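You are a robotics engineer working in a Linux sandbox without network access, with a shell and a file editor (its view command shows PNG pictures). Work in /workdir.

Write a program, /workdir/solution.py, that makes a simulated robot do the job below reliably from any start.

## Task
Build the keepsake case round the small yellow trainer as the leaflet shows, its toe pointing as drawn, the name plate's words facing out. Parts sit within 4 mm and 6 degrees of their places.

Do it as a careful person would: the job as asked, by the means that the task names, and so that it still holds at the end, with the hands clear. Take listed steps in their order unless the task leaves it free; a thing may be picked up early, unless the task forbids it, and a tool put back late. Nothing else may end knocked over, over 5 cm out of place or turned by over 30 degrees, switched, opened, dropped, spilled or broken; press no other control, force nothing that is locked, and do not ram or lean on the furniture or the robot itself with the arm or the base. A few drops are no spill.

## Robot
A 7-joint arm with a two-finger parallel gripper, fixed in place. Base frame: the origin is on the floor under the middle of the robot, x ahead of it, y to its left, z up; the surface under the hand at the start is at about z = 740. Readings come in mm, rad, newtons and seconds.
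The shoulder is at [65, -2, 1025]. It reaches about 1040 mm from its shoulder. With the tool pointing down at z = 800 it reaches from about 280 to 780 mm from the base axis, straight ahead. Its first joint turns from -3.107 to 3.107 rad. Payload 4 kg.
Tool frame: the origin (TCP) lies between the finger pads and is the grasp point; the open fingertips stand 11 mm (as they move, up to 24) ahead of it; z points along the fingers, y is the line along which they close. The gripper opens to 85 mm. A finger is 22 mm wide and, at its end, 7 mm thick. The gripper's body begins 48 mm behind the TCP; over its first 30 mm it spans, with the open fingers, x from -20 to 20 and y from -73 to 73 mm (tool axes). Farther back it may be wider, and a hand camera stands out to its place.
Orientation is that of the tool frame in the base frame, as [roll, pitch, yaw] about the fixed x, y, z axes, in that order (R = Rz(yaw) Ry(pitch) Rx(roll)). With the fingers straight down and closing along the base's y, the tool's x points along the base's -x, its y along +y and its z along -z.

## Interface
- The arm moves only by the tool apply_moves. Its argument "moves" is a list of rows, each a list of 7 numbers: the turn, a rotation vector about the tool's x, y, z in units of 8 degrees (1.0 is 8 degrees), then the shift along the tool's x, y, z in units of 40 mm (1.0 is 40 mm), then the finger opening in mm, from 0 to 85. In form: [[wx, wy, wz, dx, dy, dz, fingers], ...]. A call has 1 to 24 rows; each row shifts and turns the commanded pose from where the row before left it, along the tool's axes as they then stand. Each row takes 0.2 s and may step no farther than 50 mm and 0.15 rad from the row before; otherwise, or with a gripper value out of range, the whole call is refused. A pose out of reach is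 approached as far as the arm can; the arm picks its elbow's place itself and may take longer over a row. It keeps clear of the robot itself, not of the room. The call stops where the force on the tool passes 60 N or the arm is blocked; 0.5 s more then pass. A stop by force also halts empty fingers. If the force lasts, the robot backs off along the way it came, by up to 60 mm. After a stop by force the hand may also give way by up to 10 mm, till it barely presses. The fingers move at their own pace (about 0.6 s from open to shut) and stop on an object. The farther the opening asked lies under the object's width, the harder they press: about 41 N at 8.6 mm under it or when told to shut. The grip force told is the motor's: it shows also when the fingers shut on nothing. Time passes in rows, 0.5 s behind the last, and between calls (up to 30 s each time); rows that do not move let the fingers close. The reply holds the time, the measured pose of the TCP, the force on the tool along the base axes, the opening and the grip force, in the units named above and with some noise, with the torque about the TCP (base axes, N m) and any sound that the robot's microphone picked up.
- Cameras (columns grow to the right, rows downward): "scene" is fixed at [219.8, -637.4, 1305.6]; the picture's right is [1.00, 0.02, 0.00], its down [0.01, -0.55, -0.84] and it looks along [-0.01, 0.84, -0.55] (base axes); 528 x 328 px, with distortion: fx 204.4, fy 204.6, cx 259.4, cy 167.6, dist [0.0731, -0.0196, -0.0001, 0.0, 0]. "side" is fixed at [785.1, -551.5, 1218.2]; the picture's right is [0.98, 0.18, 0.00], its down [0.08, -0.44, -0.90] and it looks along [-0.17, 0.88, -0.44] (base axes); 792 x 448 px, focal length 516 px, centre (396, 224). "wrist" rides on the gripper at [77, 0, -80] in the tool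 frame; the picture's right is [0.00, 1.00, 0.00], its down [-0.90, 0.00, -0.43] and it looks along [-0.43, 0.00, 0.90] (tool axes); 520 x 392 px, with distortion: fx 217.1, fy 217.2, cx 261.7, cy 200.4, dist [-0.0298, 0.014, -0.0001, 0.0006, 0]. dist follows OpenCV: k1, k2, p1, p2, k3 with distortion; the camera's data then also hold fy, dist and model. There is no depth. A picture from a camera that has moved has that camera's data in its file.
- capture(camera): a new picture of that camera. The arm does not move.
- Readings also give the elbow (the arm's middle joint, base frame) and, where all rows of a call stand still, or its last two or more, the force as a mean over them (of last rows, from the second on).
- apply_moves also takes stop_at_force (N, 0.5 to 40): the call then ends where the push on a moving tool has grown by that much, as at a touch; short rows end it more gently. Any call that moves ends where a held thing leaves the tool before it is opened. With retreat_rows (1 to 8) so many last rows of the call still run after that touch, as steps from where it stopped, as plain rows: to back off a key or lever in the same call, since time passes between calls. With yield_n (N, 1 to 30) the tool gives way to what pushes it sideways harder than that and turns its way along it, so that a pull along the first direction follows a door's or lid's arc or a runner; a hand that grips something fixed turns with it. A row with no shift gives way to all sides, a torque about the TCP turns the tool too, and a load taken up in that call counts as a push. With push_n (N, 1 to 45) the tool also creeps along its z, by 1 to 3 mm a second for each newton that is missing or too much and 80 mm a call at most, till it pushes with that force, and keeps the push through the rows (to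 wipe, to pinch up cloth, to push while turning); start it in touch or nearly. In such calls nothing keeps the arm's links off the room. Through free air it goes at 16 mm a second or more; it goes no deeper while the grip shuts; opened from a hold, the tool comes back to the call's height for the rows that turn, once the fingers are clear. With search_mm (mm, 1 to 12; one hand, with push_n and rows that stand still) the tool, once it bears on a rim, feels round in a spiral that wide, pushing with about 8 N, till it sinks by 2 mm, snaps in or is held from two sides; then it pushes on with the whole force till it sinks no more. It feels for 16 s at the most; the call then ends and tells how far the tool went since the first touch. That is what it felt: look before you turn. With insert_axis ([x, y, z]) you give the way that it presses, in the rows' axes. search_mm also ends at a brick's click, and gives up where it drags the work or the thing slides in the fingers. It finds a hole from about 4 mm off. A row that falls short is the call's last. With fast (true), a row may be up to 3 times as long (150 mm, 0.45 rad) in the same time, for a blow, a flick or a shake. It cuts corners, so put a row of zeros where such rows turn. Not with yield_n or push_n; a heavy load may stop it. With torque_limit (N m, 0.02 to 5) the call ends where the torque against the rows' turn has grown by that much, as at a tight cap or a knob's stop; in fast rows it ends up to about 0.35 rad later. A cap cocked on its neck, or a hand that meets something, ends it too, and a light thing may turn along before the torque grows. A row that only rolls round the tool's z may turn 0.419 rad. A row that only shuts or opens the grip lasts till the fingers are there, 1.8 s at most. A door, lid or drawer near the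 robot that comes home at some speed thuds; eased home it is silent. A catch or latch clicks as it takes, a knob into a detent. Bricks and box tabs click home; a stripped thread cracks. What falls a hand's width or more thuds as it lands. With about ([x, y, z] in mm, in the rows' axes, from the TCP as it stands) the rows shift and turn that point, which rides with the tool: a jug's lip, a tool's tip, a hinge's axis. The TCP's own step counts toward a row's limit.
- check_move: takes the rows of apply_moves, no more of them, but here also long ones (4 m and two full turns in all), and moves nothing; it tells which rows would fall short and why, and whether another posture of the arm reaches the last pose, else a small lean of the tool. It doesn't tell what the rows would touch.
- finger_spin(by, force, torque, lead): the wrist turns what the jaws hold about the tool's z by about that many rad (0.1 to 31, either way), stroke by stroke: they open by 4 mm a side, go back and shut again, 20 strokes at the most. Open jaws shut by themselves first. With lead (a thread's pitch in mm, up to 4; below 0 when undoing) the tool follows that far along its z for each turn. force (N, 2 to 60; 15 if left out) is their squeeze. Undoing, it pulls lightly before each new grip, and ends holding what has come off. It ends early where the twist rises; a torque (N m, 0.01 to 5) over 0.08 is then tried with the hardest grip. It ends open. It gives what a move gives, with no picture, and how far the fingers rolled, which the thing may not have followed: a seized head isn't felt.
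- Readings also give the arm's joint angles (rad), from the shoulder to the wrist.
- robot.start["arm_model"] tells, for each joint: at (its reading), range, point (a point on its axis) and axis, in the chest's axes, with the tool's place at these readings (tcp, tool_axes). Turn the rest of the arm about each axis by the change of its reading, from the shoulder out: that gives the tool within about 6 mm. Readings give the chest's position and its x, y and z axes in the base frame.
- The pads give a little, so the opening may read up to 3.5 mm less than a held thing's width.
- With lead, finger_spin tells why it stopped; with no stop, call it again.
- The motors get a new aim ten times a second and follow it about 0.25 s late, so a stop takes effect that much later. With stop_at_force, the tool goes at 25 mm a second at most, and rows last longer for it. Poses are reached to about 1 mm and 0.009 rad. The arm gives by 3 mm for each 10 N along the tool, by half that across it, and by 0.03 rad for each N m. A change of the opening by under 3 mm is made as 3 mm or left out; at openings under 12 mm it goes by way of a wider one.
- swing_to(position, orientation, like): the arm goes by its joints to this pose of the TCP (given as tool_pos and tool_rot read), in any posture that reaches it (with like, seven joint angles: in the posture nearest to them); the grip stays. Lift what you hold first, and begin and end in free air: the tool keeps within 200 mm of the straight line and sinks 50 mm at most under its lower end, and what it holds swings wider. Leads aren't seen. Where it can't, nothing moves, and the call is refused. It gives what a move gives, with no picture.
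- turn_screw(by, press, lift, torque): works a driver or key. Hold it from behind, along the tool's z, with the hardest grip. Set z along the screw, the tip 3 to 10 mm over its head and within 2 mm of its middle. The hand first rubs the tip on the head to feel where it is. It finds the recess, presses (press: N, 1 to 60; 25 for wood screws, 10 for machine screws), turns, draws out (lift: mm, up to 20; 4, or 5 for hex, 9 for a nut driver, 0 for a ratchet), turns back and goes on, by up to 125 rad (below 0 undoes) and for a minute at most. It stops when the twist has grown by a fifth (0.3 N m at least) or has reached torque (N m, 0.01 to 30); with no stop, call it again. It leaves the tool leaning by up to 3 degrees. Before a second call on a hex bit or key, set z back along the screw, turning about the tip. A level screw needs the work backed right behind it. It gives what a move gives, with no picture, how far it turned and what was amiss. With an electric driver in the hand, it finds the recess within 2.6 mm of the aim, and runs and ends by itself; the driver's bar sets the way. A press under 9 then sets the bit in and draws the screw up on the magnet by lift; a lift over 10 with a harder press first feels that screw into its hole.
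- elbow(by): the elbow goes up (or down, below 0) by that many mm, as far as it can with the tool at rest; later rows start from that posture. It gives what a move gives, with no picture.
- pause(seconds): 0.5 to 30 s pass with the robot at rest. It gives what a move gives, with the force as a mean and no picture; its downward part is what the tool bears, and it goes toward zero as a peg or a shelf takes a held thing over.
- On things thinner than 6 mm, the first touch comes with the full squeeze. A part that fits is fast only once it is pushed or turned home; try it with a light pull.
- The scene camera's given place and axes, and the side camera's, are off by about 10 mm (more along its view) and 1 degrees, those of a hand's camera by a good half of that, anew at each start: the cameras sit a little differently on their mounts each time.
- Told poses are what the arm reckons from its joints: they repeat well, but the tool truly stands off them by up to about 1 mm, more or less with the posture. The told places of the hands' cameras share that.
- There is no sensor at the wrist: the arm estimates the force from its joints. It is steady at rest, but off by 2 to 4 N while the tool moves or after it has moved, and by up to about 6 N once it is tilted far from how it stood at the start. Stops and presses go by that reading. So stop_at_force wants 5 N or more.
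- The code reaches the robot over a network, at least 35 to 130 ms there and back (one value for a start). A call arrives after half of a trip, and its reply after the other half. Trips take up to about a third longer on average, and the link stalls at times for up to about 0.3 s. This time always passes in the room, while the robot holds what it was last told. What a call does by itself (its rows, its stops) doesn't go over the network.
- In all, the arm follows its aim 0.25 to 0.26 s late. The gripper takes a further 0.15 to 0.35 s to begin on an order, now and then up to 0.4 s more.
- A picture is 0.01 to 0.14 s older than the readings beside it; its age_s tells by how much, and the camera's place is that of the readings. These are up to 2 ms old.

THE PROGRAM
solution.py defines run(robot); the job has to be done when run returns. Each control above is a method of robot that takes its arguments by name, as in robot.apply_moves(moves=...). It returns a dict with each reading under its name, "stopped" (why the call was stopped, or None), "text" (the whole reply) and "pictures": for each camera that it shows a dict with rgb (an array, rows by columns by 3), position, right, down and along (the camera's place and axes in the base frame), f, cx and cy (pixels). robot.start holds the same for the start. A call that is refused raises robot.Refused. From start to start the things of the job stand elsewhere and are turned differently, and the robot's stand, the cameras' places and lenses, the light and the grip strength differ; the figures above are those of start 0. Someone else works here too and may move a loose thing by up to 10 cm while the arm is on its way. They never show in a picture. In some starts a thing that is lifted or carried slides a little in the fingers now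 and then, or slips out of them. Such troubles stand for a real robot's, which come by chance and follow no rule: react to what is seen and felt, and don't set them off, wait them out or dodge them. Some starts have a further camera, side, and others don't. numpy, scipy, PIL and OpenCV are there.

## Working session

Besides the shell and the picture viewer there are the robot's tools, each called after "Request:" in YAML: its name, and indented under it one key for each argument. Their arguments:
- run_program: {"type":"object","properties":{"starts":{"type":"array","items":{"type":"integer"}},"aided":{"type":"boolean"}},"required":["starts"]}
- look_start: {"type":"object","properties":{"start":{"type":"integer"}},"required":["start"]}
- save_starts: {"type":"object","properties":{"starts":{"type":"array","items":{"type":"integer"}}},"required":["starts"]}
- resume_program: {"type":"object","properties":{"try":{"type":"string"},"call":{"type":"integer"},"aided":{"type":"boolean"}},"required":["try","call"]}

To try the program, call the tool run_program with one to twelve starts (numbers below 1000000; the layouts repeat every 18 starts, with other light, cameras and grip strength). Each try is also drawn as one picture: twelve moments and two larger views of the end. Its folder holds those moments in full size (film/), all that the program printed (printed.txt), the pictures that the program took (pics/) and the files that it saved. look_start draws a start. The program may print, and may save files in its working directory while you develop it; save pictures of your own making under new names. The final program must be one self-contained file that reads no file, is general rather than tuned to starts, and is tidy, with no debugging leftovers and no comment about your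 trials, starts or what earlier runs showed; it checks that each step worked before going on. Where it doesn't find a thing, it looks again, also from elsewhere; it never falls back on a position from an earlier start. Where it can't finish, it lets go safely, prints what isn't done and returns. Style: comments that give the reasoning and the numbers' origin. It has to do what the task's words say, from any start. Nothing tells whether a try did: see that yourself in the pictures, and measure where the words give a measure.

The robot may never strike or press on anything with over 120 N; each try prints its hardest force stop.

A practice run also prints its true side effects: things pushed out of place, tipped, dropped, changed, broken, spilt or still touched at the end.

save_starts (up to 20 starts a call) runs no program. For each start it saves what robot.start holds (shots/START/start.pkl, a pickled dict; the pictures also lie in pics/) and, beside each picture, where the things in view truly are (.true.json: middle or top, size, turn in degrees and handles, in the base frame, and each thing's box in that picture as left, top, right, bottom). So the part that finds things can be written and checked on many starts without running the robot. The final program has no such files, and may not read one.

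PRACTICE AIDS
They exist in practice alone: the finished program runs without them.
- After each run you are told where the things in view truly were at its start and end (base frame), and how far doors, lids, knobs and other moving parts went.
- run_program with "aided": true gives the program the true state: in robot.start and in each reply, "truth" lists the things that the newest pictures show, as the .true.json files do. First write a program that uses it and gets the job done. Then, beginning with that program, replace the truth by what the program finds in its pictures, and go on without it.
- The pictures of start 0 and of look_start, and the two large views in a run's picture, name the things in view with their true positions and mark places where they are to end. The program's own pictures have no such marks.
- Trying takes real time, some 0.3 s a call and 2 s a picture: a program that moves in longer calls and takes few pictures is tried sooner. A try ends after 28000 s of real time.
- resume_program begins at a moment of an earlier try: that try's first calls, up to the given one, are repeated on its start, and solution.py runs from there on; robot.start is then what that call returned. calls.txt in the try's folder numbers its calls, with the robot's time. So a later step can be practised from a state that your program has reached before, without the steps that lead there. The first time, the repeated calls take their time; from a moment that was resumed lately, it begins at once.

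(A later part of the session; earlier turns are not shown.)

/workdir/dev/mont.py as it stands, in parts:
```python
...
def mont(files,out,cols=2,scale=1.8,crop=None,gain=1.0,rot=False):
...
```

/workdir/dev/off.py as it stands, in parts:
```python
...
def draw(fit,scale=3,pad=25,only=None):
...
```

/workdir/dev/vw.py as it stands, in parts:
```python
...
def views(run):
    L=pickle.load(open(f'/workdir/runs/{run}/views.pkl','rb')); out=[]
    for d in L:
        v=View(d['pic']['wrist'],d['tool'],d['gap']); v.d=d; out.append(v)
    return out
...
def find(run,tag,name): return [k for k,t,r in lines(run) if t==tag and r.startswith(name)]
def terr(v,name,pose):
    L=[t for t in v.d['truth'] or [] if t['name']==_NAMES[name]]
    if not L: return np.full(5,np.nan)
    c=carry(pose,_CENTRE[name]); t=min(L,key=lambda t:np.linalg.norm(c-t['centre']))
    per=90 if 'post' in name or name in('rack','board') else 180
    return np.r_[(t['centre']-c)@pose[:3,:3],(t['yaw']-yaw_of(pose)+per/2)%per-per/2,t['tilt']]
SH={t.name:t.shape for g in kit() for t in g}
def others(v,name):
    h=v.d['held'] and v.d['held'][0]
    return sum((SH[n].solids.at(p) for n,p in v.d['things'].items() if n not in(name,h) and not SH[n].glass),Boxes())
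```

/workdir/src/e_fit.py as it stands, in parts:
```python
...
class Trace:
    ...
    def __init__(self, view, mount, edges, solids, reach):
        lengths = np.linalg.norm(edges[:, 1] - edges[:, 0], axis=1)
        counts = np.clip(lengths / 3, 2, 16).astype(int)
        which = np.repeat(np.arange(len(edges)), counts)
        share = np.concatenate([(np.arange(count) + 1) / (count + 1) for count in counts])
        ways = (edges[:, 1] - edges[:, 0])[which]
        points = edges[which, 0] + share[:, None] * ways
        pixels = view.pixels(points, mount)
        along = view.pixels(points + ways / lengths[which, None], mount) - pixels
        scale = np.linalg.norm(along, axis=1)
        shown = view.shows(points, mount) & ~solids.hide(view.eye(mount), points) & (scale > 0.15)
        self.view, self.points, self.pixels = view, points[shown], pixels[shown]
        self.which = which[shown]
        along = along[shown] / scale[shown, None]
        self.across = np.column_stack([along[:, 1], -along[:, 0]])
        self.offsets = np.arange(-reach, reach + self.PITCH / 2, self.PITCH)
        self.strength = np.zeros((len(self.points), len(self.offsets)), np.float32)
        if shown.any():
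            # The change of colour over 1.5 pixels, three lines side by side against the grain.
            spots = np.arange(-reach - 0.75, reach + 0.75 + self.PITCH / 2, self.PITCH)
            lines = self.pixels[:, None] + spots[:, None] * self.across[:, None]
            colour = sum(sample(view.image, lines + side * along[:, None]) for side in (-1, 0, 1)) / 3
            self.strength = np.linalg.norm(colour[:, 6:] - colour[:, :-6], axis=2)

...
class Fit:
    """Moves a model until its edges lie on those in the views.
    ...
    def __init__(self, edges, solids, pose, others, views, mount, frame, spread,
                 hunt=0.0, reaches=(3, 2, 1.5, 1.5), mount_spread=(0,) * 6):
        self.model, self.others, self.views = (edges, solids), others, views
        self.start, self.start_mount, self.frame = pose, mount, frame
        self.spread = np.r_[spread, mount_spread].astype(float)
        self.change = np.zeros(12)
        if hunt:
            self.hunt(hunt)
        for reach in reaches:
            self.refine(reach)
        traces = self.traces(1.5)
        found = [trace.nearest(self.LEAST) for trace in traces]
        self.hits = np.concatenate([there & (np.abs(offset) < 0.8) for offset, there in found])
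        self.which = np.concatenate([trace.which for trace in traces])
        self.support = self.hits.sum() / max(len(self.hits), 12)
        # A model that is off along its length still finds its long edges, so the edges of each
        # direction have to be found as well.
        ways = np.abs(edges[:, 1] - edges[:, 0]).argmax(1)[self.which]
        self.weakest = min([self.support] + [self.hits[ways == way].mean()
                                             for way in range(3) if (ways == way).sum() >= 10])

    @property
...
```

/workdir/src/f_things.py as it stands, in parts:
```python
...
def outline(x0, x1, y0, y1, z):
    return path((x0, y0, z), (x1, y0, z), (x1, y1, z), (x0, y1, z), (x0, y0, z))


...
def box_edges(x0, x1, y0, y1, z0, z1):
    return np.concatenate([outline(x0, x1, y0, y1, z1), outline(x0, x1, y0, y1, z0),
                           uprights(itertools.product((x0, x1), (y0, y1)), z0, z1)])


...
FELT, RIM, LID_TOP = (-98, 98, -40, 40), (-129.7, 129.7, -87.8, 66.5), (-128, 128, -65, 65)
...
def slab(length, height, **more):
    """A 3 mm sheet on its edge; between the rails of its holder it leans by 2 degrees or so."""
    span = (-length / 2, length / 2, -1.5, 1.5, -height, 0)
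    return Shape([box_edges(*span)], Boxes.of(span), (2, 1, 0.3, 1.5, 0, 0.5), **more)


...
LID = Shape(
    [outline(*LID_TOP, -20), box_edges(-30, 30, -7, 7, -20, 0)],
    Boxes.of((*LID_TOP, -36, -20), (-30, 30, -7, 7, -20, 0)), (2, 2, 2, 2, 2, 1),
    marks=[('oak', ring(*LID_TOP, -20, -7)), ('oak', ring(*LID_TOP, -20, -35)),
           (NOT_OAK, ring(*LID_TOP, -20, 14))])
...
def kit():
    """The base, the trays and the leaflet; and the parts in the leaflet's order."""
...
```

View /tmp/a.png

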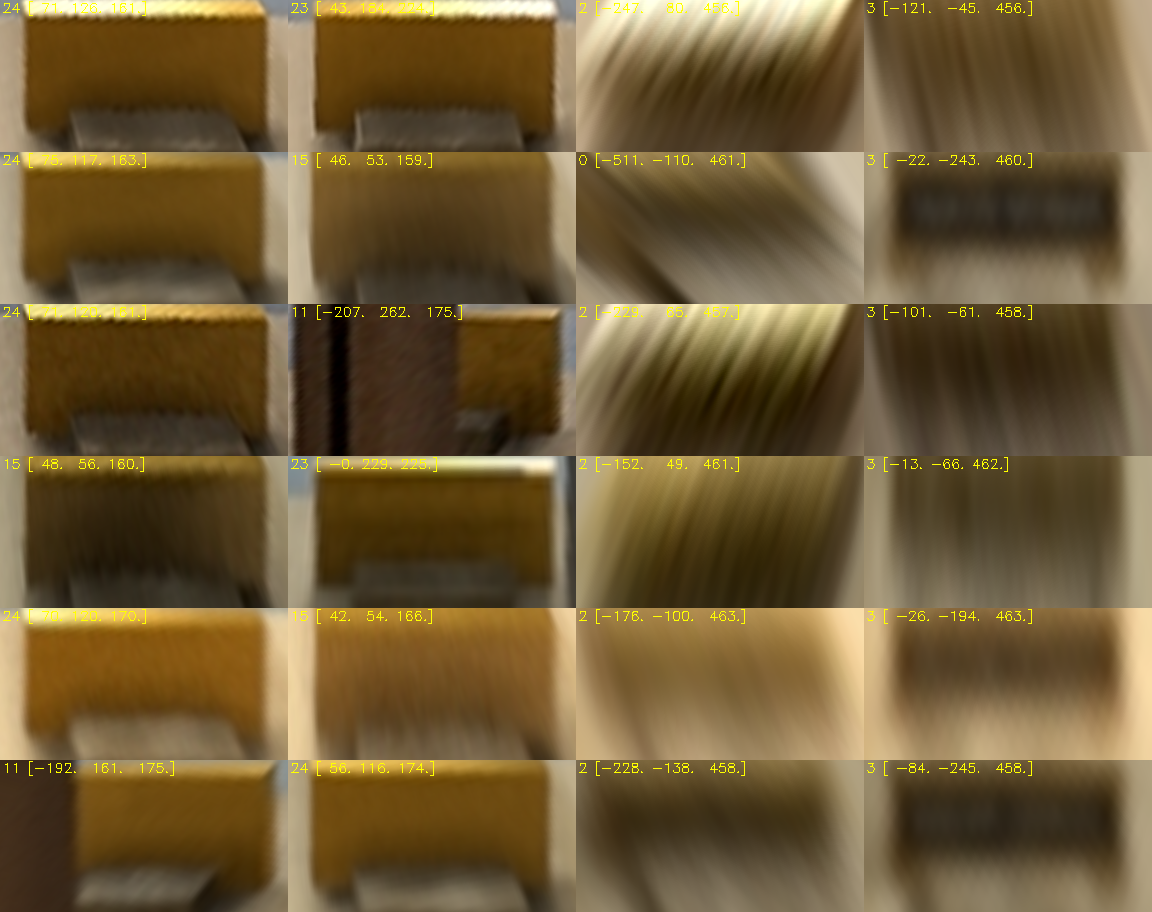

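```bash
cd /workdir && python3 - <<'EOF'
import re
s=open('src/e_fit.py').read()
s=s.replace("""        # A model that is off along its length still finds its long edges, so the edges of each
        # direction have to be found as well.
        ways = np.abs(edges[:, 1] - edges[:, 0]).argmax(1)[self.which]
        self.weakest = min([self.support] + [self.hits[ways == way].mean()
                                             for way in range(3) if (ways == way).sum() >= 10])
""","""        # A model that is off along its length still finds its long edges, so those along its x and
        # along its y are also counted apart. Edges under 8 mm are too short to be told apart.
        spans = np.abs(edges[:, 1] - edges[:, 0])[self.which]
        groups = [self.hits[(spans.argmax(1) == way) & (spans.max(1) > 8)] for way in (0, 1)]
        self.weakest = min([self.support] + [group.mean() for group in groups if len(group) >= 10])
""")
s=s.replace("counts = np.clip(lengths / 3, 2, 16).astype(int)","counts = np.clip(lengths / 3, 2, 24).astype(int)")
open('src/e_fit.py','w').write(s)
s=open('src/f_things.py').read()
s=s.replace("(2, 1, 0.3, 1.5, 0, 0.5), **more)","(2, 0.4, 0.3, 1.5, 0, 0.3), **more)")
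s=s.replace("[outline(*LID_TOP, -20), box_edges(-30, 30, -7, 7, -20, 0)],","[outline(*LID_TOP, -20)],")
open('src/f_things.py','w').write(s)
EOF
cat > dev/t.py <<'EOF'
exec(open('/workdir/dev/vw.py').read())
RUNS=['012_start1']+['013_start%d'%k for k in (0,2,3,4,5,6,7,8,9,10,11,12)]
P={p.name:p for p in kit()[1]}
def fit(name,vs,pose,hunt=3,**o):
    sh=SH[name]; o.setdefault('spread',sh.spread)
    return Fit(sh.edges,sh.solids,pose,others(vs[-1],name),vs,vs[-1].d['mount'],pose@sh.foot,hunt=hunt,**o)
for name in ('left pane','right pane','long pane','name plate','lid','left post','back wall'):
  print(name)
  for run in RUNS:
    V=views(run); a=find(run,'located',name); b=find(run,'before the grip',name)
    if not a: continue
    ka=max([k for k in a if not b or k<b[0]]); p=P[name]; v=V[ka]
    pose=v.d['things'][p.holder.name]@p.home if p.holder else v.d['things'][name]
    f=fit(name,[v],pose); out='%-12s %.2f/%.2f %s e%s'%(run,f.support,f.weakest,f.change[:6].round(1),terr(v,name,f.pose)[:4].round(1))
    if p.holder:
        h=fit(p.holder.name,[v],v.d['things'][p.holder.name]); out+=' H %.2f/%.2f n%d %.1f'%(h.support,h.weakest,len(h.hits),np.abs(h.change).max())
    if b:
        w=V[b[0]]; f=fit(name,[v,w],pose); n=fit(name,[w],f.pose,0); out+=' | %.2f/%.2f %.2f %s e%s'%(f.support,f.weakest,n.support,f.change[:6].round(1),terr(w,name,f.pose)[:4].round(1))
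        if p.holder:
            h=fit(p.holder.name,[w],w.d['things'][p.holder.name]); out+=' H %.2f/%.2f n%d %.1f'%(h.support,h.weakest,len(h.hits),np.abs(h.change).max())
    print(out)
EOF
time python3 dev/t.py
```

```text
left pane
012_start1   0.84/0.84 [-0.3 -0.   0.  -2.2  0.   0.1] e[ 0.6 -0.6  0.1  0.3] H 1.00/1.00 n58 0.1 | 0.87/0.87 0.90 [ 0.1 -0.2 -0.2 -2.3  0.  -0.1] e[ 0.2 -0.5  0.3  0.5] H 1.00/1.00 n55 0.2
013_start0   0.67/0.67 [-0.   0.   0.1 -2.4  0.  -0.1] e[ 0.  -1.3 -0.5 -0.2] H 1.00/1.00 n60 0.4
013_start4   0.80/0.80 [-0.1 -0.2  0.  -2.1  0.  -0. ] e[-0.   0.4  0.2 -0.1] H 1.00/1.00 n58 0.4 | 0.88/0.88 0.90 [-0.2 -0.2  0.  -2.   0.  -0. ] e[ 0.1  0.4  0.2 -0.1] H 1.00/1.00 n56 0.5
013_start5   0.74/0.74 [ 0.2  0.1 -0.1 -2.4  0.  -0.1] e[-0.3 -0.7 -0.   0.5] H 1.00/1.00 n58 0.3 | 0.78/0.78 0.88 [ 0.1  0.1 -0.4 -2.3  0.  -0.1] e[-0.2 -0.6  0.3  0.5] H 1.00/1.00 n54 0.3
013_start7   0.61/0.61 [-0.9  0.1 -0.  -2.4  0.   0.2] e[ 0.9 -0.   0.1 -0. ] H 0.97/0.94 n59 0.1
013_start9   0.78/0.78 [-0.  -0.2 -0.1 -2.2  0.  -0. ] e[ 0.7 -0.4  0.2  0.1] H 1.00/1.00 n58 0.1 | 0.86/0.86 0.92 [-0.  -0.1 -0.  -2.2  0.  -0. ] e[ 0.7 -0.5  0.2  0.1] H 0.98/0.95 n56 0.3
013_start11  0.85/0.85 [ 0.1 -0.1 -0.  -2.2  0.  -0. ] e[ 0.3  0.2  0.  -0.1] H 1.00/1.00 n58 0.1 | 0.84/0.84 0.75 [ 0.1 -0.3 -0.3 -2.2  0.  -0. ] e[ 0.3  0.4  0.4 -0.1] H 1.00/1.00 n58 0.5
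013_start12  0.71/0.71 [ 0.2  0.2 -0.  -2.1  0.   0.1] e[ 0.2 -0.  -0.2  0.1] H 1.00/1.00 n58 0.1 | 0.71/0.71 0.75 [-0.   0.  -0.1 -2.2  0.  -0. ] e[ 0.5  0.1 -0.1  0.2] H 0.98/0.97 n52 0.2
right pane
012_start1   0.75/0.75 [ 0.7 -0.   0.  -2.3  0.  -0.2] e[-0.8 -0.1  0.2  0.6] H 1.00/1.00 n57 0.3 | 0.86/0.86 0.96 [ 0.6 -0.4 -0.2 -2.4  0.  -0.2] e[-0.7  0.1  0.5  0.6] H 1.00/1.00 n72 0.2
013_start4   0.68/0.68 [ 0.4 -0.  -0.  -2.2  0.   0.1] e[ 0.1  0.4  0.5 -0.1] H 1.00/1.00 n76 0.1
013_start5   0.69/0.69 [ 0.4 -0.1 -0.  -2.4  0.  -0. ] e[-0.6  0.3 -0.   0.4] H 1.00/1.00 n58 0.3 | 0.70/0.70 0.68 [ 0.6 -0.5 -0.2 -2.6  0.  -0.1] e[-0.8  0.5  0.1  0.5] H 1.00/1.00 n64 0.4
013_start9   0.88/0.88 [-0.  -0.5 -0.1 -2.2  0.   0. ] e[ 0.2 -0.3  0.2  0.1] H 1.00/1.00 n58 0.6 | 0.91/0.91 0.93 [-0.1 -0.3  0.1 -2.1  0.   0. ] e[ 0.3 -0.5  0.   0. ] H 1.00/1.00 n67 0.5
013_start11  0.72/0.72 [ 0.8 -0.2 -0.1 -2.4  0.  -0.1] e[-1.  -0.2  0.1 -0.1] H 1.00/1.00 n58 0.4 | 0.78/0.78 0.84 [ 0.5 -0.4 -0.1 -2.4  0.  -0.2] e[-0.8 -0.1  0.1 -0. ] H 1.00/1.00 n67 0.3
013_start12  0.70/0.70 [-0.1  0.1 -0.1 -2.2  0.  -0. ] e[ 0.6  0.4 -0.   0.2] H 1.00/1.00 n58 0.1 | 0.74/0.74 0.77 [-0.4  0.1 -0.1 -2.2  0.  -0. ] e[ 0.8  0.4 -0.1  0.2] H 1.00/1.00 n57 0.3
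long pane
012_start1   0.90/0.90 [ 0.   0.1  0.1 -2.3  0.   0. ] e[-0.1 -0.   0.1  0.4] H 1.00/1.00 n96 0.3 | 0.86/0.86 0.93 [ 0.2 -0.5 -0.1 -2.5  0.  -0.1] e[-0.2  0.4  0.3  0.6] H 0.98/0.98 n47 0.3
013_start5   0.83/0.83 [ 0.1 -0.1 -0.1 -2.6  0.  -0. ] e[ 0.1 -0.4  0.   0.4] H 1.00/1.00 n96 0.4 | 0.79/0.77 0.78 [ 0.2 -0.1 -0.4 -2.5  0.  -0.1] e[-0.  -0.3  0.3  0.5] H 1.00/1.00 n49 0.5
013_start9   0.90/0.90 [ 0.1 -0.4 -0.1 -2.3  0.   0. ] e[0.4 0.1 0.2 0.1] H 1.00/1.00 n96 0.5 | 0.90/0.90 0.91 [ 0.1 -0.3 -0.1 -2.2  0.  -0. ] e[0.5 0.1 0.3 0.1] H 1.00/1.00 n47 0.4
013_start11  0.85/0.85 [ 1.6 -0.2 -0.1 -2.4  0.  -0.1] e[-1.3  0.4  0.2 -0.1] H 1.00/1.00 n96 0.4 | 0.83/0.83 0.90 [ 1.2 -0.2 -0.2 -2.2  0.  -0.1] e[-0.9  0.5  0.2 -0.1] H 1.00/1.00 n73 0.6
013_start12  0.69/0.69 [ 0.3  0.   0.1 -2.3  0.   0. ] e[-0.3  0.2 -0.   0.2] H 1.00/1.00 n96 0.2 | 0.68/0.68 0.73 [-0.1 -0.4 -0.3 -2.4  0.   0. ] e[0.1 0.4 0.4 0.2] H 1.00/1.00 n45 0.6
name plate
012_start1   0.93/0.93 [-0.6  0.   0.  -0.2  0.   0.1] e[ 0.1 -0.1  0.  -0.3] H 1.00/1.00 n42 0.3 | 0.92/0.92 0.93 [-0.6  0.   0.8 -0.2  0.   0.1] e[ 0.1 -0.1 -0.7 -0.2] H 1.00/1.00 n30 0.3
013_start5   0.92/0.92 [-0.3 -0.1 -0.   0.   0.  -0. ] e[-0.1  0.1 -0.1  0.3] H 1.00/1.00 n34 0.2 | 0.93/0.93 0.95 [-0.4 -0.   0.6 -0.1  0.  -0. ] e[-0.1  0.1 -0.7  0.2] H 1.00/1.00 n33 0.2
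013_start9   0.93/0.93 [-0.5  0.1  0.  -0.2  0.   0.1] e[ 0.3 -0.1  0.3 -0.5] H 1.00/1.00 n44 0.4 | 0.93/0.93 0.92 [-0.3 -0.   0.9 -0.4  0.   0.1] e[ 0.1 -0.1 -0.6 -0.5] H 0.97/0.95 n32 0.4
013_start11  0.91/0.91 [-0.3  0.   0.  -0.   0.  -0.1] e[-0.7  0.7  0.2 -0.3] H 1.00/1.00 n46 0.1 | 0.93/0.93 0.92 [-0.2 -0.1  0.8 -0.2  0.  -0.1] e[-0.7  0.7 -0.6 -0.3] H 0.85/0.76 n33 0.2
013_start12  0.91/0.91 [-0.2 -0.  -0.   0.4  0.  -0. ] e[-0.3  0.9 -0.4  0.2] H 1.00/1.00 n41 0.1 | 0.89/0.89 0.95 [-0.4 -0.1  0.4  0.3  0.   0. ] e[-0.1  1.  -0.8  0.1] H 1.00/1.00 n33 0.2
lid
012_start1   0.99/0.98 [ 5.  -1.3 -3.1 -0.4  1.4 -1. ] e[1.2 0.5 1.  0. ] | 0.78/0.75 0.88 [ 2.8 -0.7 -0.9  1.3 -1.  -0.1] e[ 4.1  0.4 -1.3 -0.8]
013_start5   0.94/0.92 [ 0.4 -0.1  0.8 -0.7 -0.   0.1] e[ 0.3  0.8  0.2 -0. ] | 0.93/0.87 1.00 [ 0.9  0.2  1.2 -1.8  0.8 -0. ] e[-0.4  0.2 -0.1  0. ]
013_start9   0.97/0.94 [-0.5 -0.1 -1.1 -0.1  0.4 -0.1] e[-0.3 -0.   0.2  0. ] | 0.98/0.95 1.00 [-0.7 -0.1 -1.3  0.3  0.2 -0.1] e[-0.1  0.1  0.4  0.1]
013_start11  0.97/0.96 [-0.8  0.2  0.4 -0.7 -0.5 -0.3] e[ 1.7 -0.7 -0.2  0. ] | 0.95/0.94 0.94 [ 0.   0.8 -0.3  0.4 -0.   0.1] e[ 0.8 -0.9  0.6 -0.4]
013_start12  0.98/0.96 [ 0.7 -0.2  0.9  0.2 -0.1 -0.3] e[-0.5 -0.8 -0.6 -0.1] | 0.97/0.94 1.00 [ 0.9 -0.3  0.4  0.4 -0.2 -0.2] e[-0.6 -0.6 -0.1 -0.2]
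left post
012_start1   0.95/0.95 [-0.4  0.1  0.3  0.   0.  -0.1] e[ 0.3 -0.3 -0.8 -0. ] H 0.98/0.95 n46 0.6 | 0.92/0.80 0.92 [-0.4  0.3  1.2  0.   0.  -0.8] e[ 0.4 -0.5 -1.7  0.6] H 1.00/1.00 n48 0.3
013_start0   0.87/0.75 [-0.  -0.5  0.1  0.   0.  -0.2] e[ 0.9 -1.1 -0.9  0.3] H 1.00/1.00 n29 0.1 | 0.88/0.76 0.87 [ 0.1 -0.1  1.2  0.   0.  -0.3] e[ 0.8 -1.5 -1.9  0.4] H 1.00/1.00 n43 0.2
013_start2   0.83/0.75 [-0.2 -0.6  0.   0.   0.  -0.3] e[-0.6  0.3 -0.6  0.8] H 1.00/1.00 n46 0.4 | 0.86/0.77 0.91 [-0.2 -0.7  0.3  0.   0.  -0.4] e[-0.5  0.4 -0.9  0.9] H 1.00/1.00 n51 0.5
013_start3   0.83/0.58 [-0.5 -0.3  0.2  0.   0.  -0.3] e[ 0.4  0.8 -0.7  0.2] H 1.00/1.00 n41 0.3 | 0.89/0.80 0.95 [-0.5 -0.2  1.1  0.   0.  -0.8] e[ 0.4  0.6 -1.6  0.7] H 1.00/1.00 n43 0.7
013_start4   0.78/0.60 [ 0.1 -0.   0.2  0.   0.  -0.8] e[ 0.   0.3 -0.8  0.5] H 1.00/1.00 n30 0.5 | 0.86/0.68 0.90 [ 0.1  0.2  1.3  0.   0.  -0.7] e[ 0.   0.2 -1.9  0.4] H 1.00/1.00 n50 0.4
013_start5   0.81/0.81 [-0.2  0.2  0.1  0.   0.  -0.1] e[ 0.5 -0.  -0.7  0.3] H 1.00/1.00 n37 0.5 | 0.90/0.90 0.95 [-0.2  0.1  0.1  0.   0.  -0.2] e[ 0.5  0.  -0.7  0.5] H 1.00/1.00 n49 0.6
013_start6   0.90/0.75 [-0.7  0.1  0.1  0.   0.  -0. ] e[ 0.9  0.4 -0.5 -0.1] H 0.97/0.95 n36 0.7 | 0.85/0.71 0.84 [-0.7  0.6  1.1  0.   0.  -0.5] e[ 0.9 -0.1 -1.5  0.4] H 1.00/1.00 n49 0.1
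013_start7   0.73/0.70 [-0.3 -0.2  0.   0.   0.  -0.7] e[-0.2 -0.2 -0.6  0.8] H 1.00/1.00 n40 0.1 | 0.72/0.57 0.74 [-0.2  0.1  0.8  0.   0.  -0.2] e[-0.2 -0.5 -1.4  0.2] H 1.00/1.00 n50 0.3
013_start8   0.90/0.83 [-0.5 -0.4  0.2  0.   0.   0.1] e[ 0.5  0.  -0.7 -0.3] H 1.00/1.00 n49 0.5 | 0.94/0.89 0.93 [-0.5 -0.3  0.9  0.   0.  -0. ] e[ 0.5 -0.  -1.4 -0.1] H 1.00/1.00 n49 0.4
013_start9   0.84/0.67 [-0.5 -0.2  0.4  0.   0.  -0. ] e[ 0.7  0.3 -0.5 -0.4] H 1.00/1.00 n47 0.2 | 0.93/0.75 0.96 [-0.5 -0.2  0.7  0.   0.   0.1] e[ 0.8  0.2 -0.9 -0.6] H 1.00/1.00 n40 0.3
013_start10  0.88/0.80 [-0.6 -0.2  0.1  0.   0.  -0.8] e[ 0.5  0.5 -0.4  0.9] H 0.98/0.96 n50 0.3 | 0.92/0.80 0.89 [-0.5  0.3  1.4  0.   0.   0.2] e[ 0.4  0.1 -1.7 -0.1] H 1.00/1.00 n60 0.1
013_start11  0.89/0.75 [-0.4  0.   0.4  0.   0.  -0.7] e[-0.2  0.6 -0.6  0.3] H 1.00/1.00 n48 0.1 | 0.85/0.85 0.84 [-0.3  0.3  1.3  0.   0.  -0.2] e[-0.3  0.3 -1.6 -0.2] H 1.00/1.00 n50 0.3
013_start12  0.81/0.75 [-0.3 -0.   0.1  0.   0.  -0.1] e[-0.6  0.5 -0.9  0.3] H 1.00/1.00 n44 0.3 | 0.86/0.83 0.90 [-0.3  0.2  0.9  0.   0.  -0.2] e[-0.5  0.3 -1.8  0.3] H 1.00/1.00 n49 0.2
back wall
012_start1   0.95/0.87 [ 0.3 -0.1  0.9  0.   0.  -0.1] e[-0.3  0.2 -1.2  0.5] H 1.00/1.00 n78 0.3 | 0.89/0.80 0.85 [ 0.2 -0.2  0.9  0.   0.  -0. ] e[-0.2  0.3 -1.2  0.5] H 1.00/1.00 n42 0.6
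013_start0   0.92/0.79 [ 0.6 -0.   0.7  0.   0.  -0. ] e[-0.2 -1.6 -1.6 -0.3] H 1.00/1.00 n78 0.3 | 0.84/0.80 0.97 [ 0.5  0.1  0.8  0.   0.  -0.1] e[-0.2 -1.8 -1.7 -0.3] H 1.00/1.00 n64 0.5
013_start2   0.88/0.69 [ 0.6  0.2  0.8  0.   0.  -0.1] e[-0.8 -0.2 -1.5  0.4] H 1.00/1.00 n78 0.3 | 0.86/0.79 0.83 [ 0.5  0.1  0.8  0.   0.  -0.1] e[-0.7 -0.1 -1.4  0.5] H 0.98/0.96 n65 0.3
013_start3   0.95/0.89 [ 0.2 -0.8  1.1  0.   0.  -0. ] e[ 0.5  1.3 -1.2 -0.3] H 0.99/0.97 n83 0.5 | 0.89/0.86 0.91 [ 0.  -0.6  1.   0.   0.  -0. ] e[ 0.6  1.2 -1.2 -0.3] H 1.00/1.00 n65 0.6
013_start4   0.89/0.72 [ 0.5 -0.3  0.9  0.   0.  -0.1] e[-1.1  0.3 -1.3 -0. ] H 1.00/1.00 n78 0.1 | 0.88/0.68 0.93 [ 0.4 -0.4  0.9  0.   0.  -0.1] e[-1.   0.4 -1.2  0. ] H 1.00/1.00 n63 0.8
013_start5   0.91/0.73 [ 0.1  0.1  0.9  0.   0.  -0. ] e[-0.2 -0.3 -1.5  0.4] H 1.00/1.00 n78 0.2 | 0.87/0.72 0.84 [ 0.1 -0.   0.8  0.   0.  -0. ] e[-0.2 -0.1 -1.5  0.4] H 1.00/1.00 n66 0.4
013_start6   0.91/0.76 [ 0.2 -0.3  1.1  0.   0.   0. ] e[-0.4  0.1 -1.5 -0.5] H 0.99/0.98 n80 0.2 | 0.92/0.68 0.91 [ 0.1 -0.3  1.   0.   0.   0. ] e[-0.4  0.1 -1.4 -0.4] H 0.98/0.96 n64 0.4
013_start7   0.88/0.67 [ 0.7  0.1  0.9  0.   0.  -0.1] e[-0.5  0.  -1.5  0.1] H 1.00/1.00 n82 0.3 | 0.89/0.77 0.91 [ 0.5  0.2  1.   0.   0.  -0.1] e[-0.3 -0.1 -1.6  0.1] H 0.99/0.98 n72 0.3
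013_start8   0.94/0.83 [ 0.3 -0.1  0.9  0.   0.   0. ] e[-0.1 -0.5 -1.4  0.2] H 1.00/1.00 n78 0.3 | 0.88/0.87 0.85 [ 0.4 -0.1  0.9  0.   0.  -0. ] e[-0.2 -0.5 -1.3  0.2] H 1.00/1.00 n65 0.2
013_start9   0.94/0.84 [ 0.6 -0.4  1.   0.   0.  -0.1] e[-0.1 -0.6 -1.4  0.2] H 0.99/0.97 n78 0.3 | 0.94/0.83 0.95 [ 0.6 -0.4  1.   0.   0.  -0.1] e[-0.2 -0.6 -1.3  0.2] H 1.00/1.00 n66 0.4
013_start10  0.92/0.78 [ 0.8 -0.2  1.1  0.   0.   0. ] e[-0.7  0.5 -1.5 -0.3] H 0.99/0.97 n80 0.6 | 0.90/0.81 0.92 [ 0.7 -0.3  1.   0.   0.   0. ] e[-0.6  0.6 -1.5 -0.3] H 1.00/1.00 n65 0.7
013_start11  0.91/0.80 [ 0.6 -0.1  0.8  0.   0.  -0. ] e[-1.1  0.3 -1.3 -0.2] H 1.00/1.00 n81 0.5 | 0.93/0.88 0.96 [ 0.6 -0.2  0.8  0.   0.  -0. ] e[-1.   0.4 -1.3 -0.2] H 1.00/1.00 n65 0.5
013_start12  0.86/0.63 [ 0.3 -0.2  1.   0.   0.  -0. ] e[-0.2  0.3 -1.8  0.2] H 0.97/0.94 n77 0.1 | 0.80/0.67 0.84 [ 0.2 -0.   1.   0.   0.  -0.1] e[-0.1  0.1 -1.8  0.2] H 1.00/1.00 n63 0.3
real	0m16.451s
user	0m14.629s
sys	0m1.833s
```

```bash
cd /workdir && cat > dev/t.py <<'EOF'
exec(open('/workdir/dev/vw.py').read())
RUNS=['012_start1']+['013_start%d'%k for k in (5,9,11,12)]
def fit(E,vs,pose,hunt=3,**o):
    sh=LID; o.setdefault('spread',sh.spread)
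    return Fit(E,sh.solids,pose,others(vs[-1],'lid'),vs,vs[-1].d['mount'],pose@sh.foot,hunt=hunt,**o)
VAR={'A':outline(*LID_TOP,-20),'B':np.concatenate([outline(*LID_TOP,-20),outline(-29.5,29.5,-6.5,6.5,-.7)]),
 'C':np.concatenate([outline(*LID_TOP,-20),outline(-29.5,29.5,-6.5,6.5,-.7),outline(*LID_TOP,-36)])}
ims=[]
for run in RUNS:
  V=views(run); a=find(run,'located','lid'); b=find(run,'before the grip','lid'); ka=max(k for k in a if k<b[0]); v,w=V[ka],V[b[0]]
  for n,E in VAR.items():
    pose=v.d['things']['lid']
    f=fit(E,[v],fit(E,[v],pose).pose); g=fit(E,[v,w],fit(E,[v,w],f.pose).pose)
    print(run,n,'%.2f/%.2f'%(f.support,f.weakest),terr(v,'lid',f.pose).round(1),'%.2f/%.2f'%(g.support,g.weakest),terr(w,'lid',g.pose).round(1),'tilt %.1f'%np.degrees(np.arccos(g.pose[2,2])),g.doubt[:6].round(1))
    if n=='C' and run in('012_start1','013_start11'): ims+=draw(g,2)
mont(ims,'/tmp/a.png',2,1)
EOF
time python3 dev/t.py
```

```text
012_start1 A 0.99/0.98 [1.  0.5 1.  0.  0. ] 0.98/0.97 [0.8 0.7 0.6 0.1 0. ] tilt 0.7 [0.1 0.1 0.2 0.2 0.2 0.1]
012_start1 B 0.98/0.98 [ 0.9 -0.1  0.8 -0.   0. ] 0.98/0.97 [ 0.2 -0.1  0.4  0.2  0. ] tilt 0.9 [0.1 0.1 0.2 0.1 0.1 0.1]
012_start1 C 0.98/0.98 [ 0.9 -0.1  0.8 -0.   0. ] 0.98/0.97 [ 0.2 -0.1  0.4  0.2  0. ] tilt 0.9 [0.1 0.1 0.2 0.1 0.1 0.1]
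013_start5 A 0.94/0.92 [-0.2  0.9  0.3 -0.1  4. ] 0.93/0.87 [-0.4  0.2 -0.1  0.   4. ] tilt 4.0 [0.2 0.1 0.1 0.1 0.1 0.1]
013_start5 B 0.80/0.72 [ 0.6 -0.8 -0.5  0.2  4. ] 0.89/0.82 [-0.5  0.2 -0.1  0.   4. ] tilt 4.0 [0.1 0.1 0.1 0.1 0.1 0. ]
013_start5 C 0.80/0.72 [ 0.6 -0.8 -0.5  0.2  4. ] 0.89/0.82 [-0.5  0.2 -0.1  0.   4. ] tilt 4.0 [0.1 0.1 0.1 0.1 0.1 0. ]
013_start9 A 0.97/0.94 [-0.3 -0.   0.2  0.   0. ] 0.98/0.95 [-0.1  0.1  0.4  0.1  0. ] tilt 0.1 [0.1 0.1 0.1 0.2 0.1 0.1]
013_start9 B 0.98/0.93 [-1.2  0.4  1.1  0.1  0. ] 0.90/0.76 [-1.   0.6  0.9  0.2  0. ] tilt 0.8 [0.1 0.1 0.1 0.1 0.1 0.1]
013_start9 C 0.98/0.93 [-1.2  0.4  1.1  0.1  0. ] 0.90/0.76 [-1.   0.6  0.9  0.2  0. ] tilt 0.8 [0.1 0.1 0.1 0.1 0.1 0.1]
013_start11 A 0.97/0.96 [ 1.9 -0.7 -0.3  0.   4. ] 0.97/0.96 [ 0.4 -1.2  0.7 -0.3  4. ] tilt 3.6 [0.1 0.1 0.1 0.2 0.1 0.1]
013_start11 B 0.99/0.99 [ 1.1 -0.2  0.1 -0.   4. ] 0.94/0.92 [ 0.8 -0.3  0.5 -0.2  4. ] tilt 3.6 [0.1 0.1 0.1 0.1 0.1 0.1]
013_start11 C 0.99/0.99 [ 1.1 -0.2  0.1 -0.   4. ] 0.94/0.92 [ 0.8 -0.3  0.5 -0.2  4. ] tilt 3.6 [0.1 0.1 0.1 0.1 0.1 0.1]
013_start12 A 0.97/0.94 [-0.5 -0.8 -0.6 -0.1  4. ] 0.98/0.96 [-0.7 -0.6 -0.1 -0.2  4. ] tilt 4.1 [0.2 0.1 0.2 0.2 0.2 0.1]
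013_start12 B 0.85/0.81 [-0.2 -0.4 -0.7 -0.1  4. ] 0.89/0.87 [-0.5 -0.4 -0.4 -0.2  4. ] tilt 4.4 [0.1 0.1 0.2 0.1 0.1 0.1]
013_start12 C 0.85/0.81 [-0.2 -0.4 -0.7 -0.1  4. ] 0.89/0.87 [-0.5 -0.4 -0.4 -0.2  4. ] tilt 4.4 [0.1 0.1 0.2 0.1 0.1 0.1]
real	0m4.278s
user	0m3.981s
sys	0m0.484s
```

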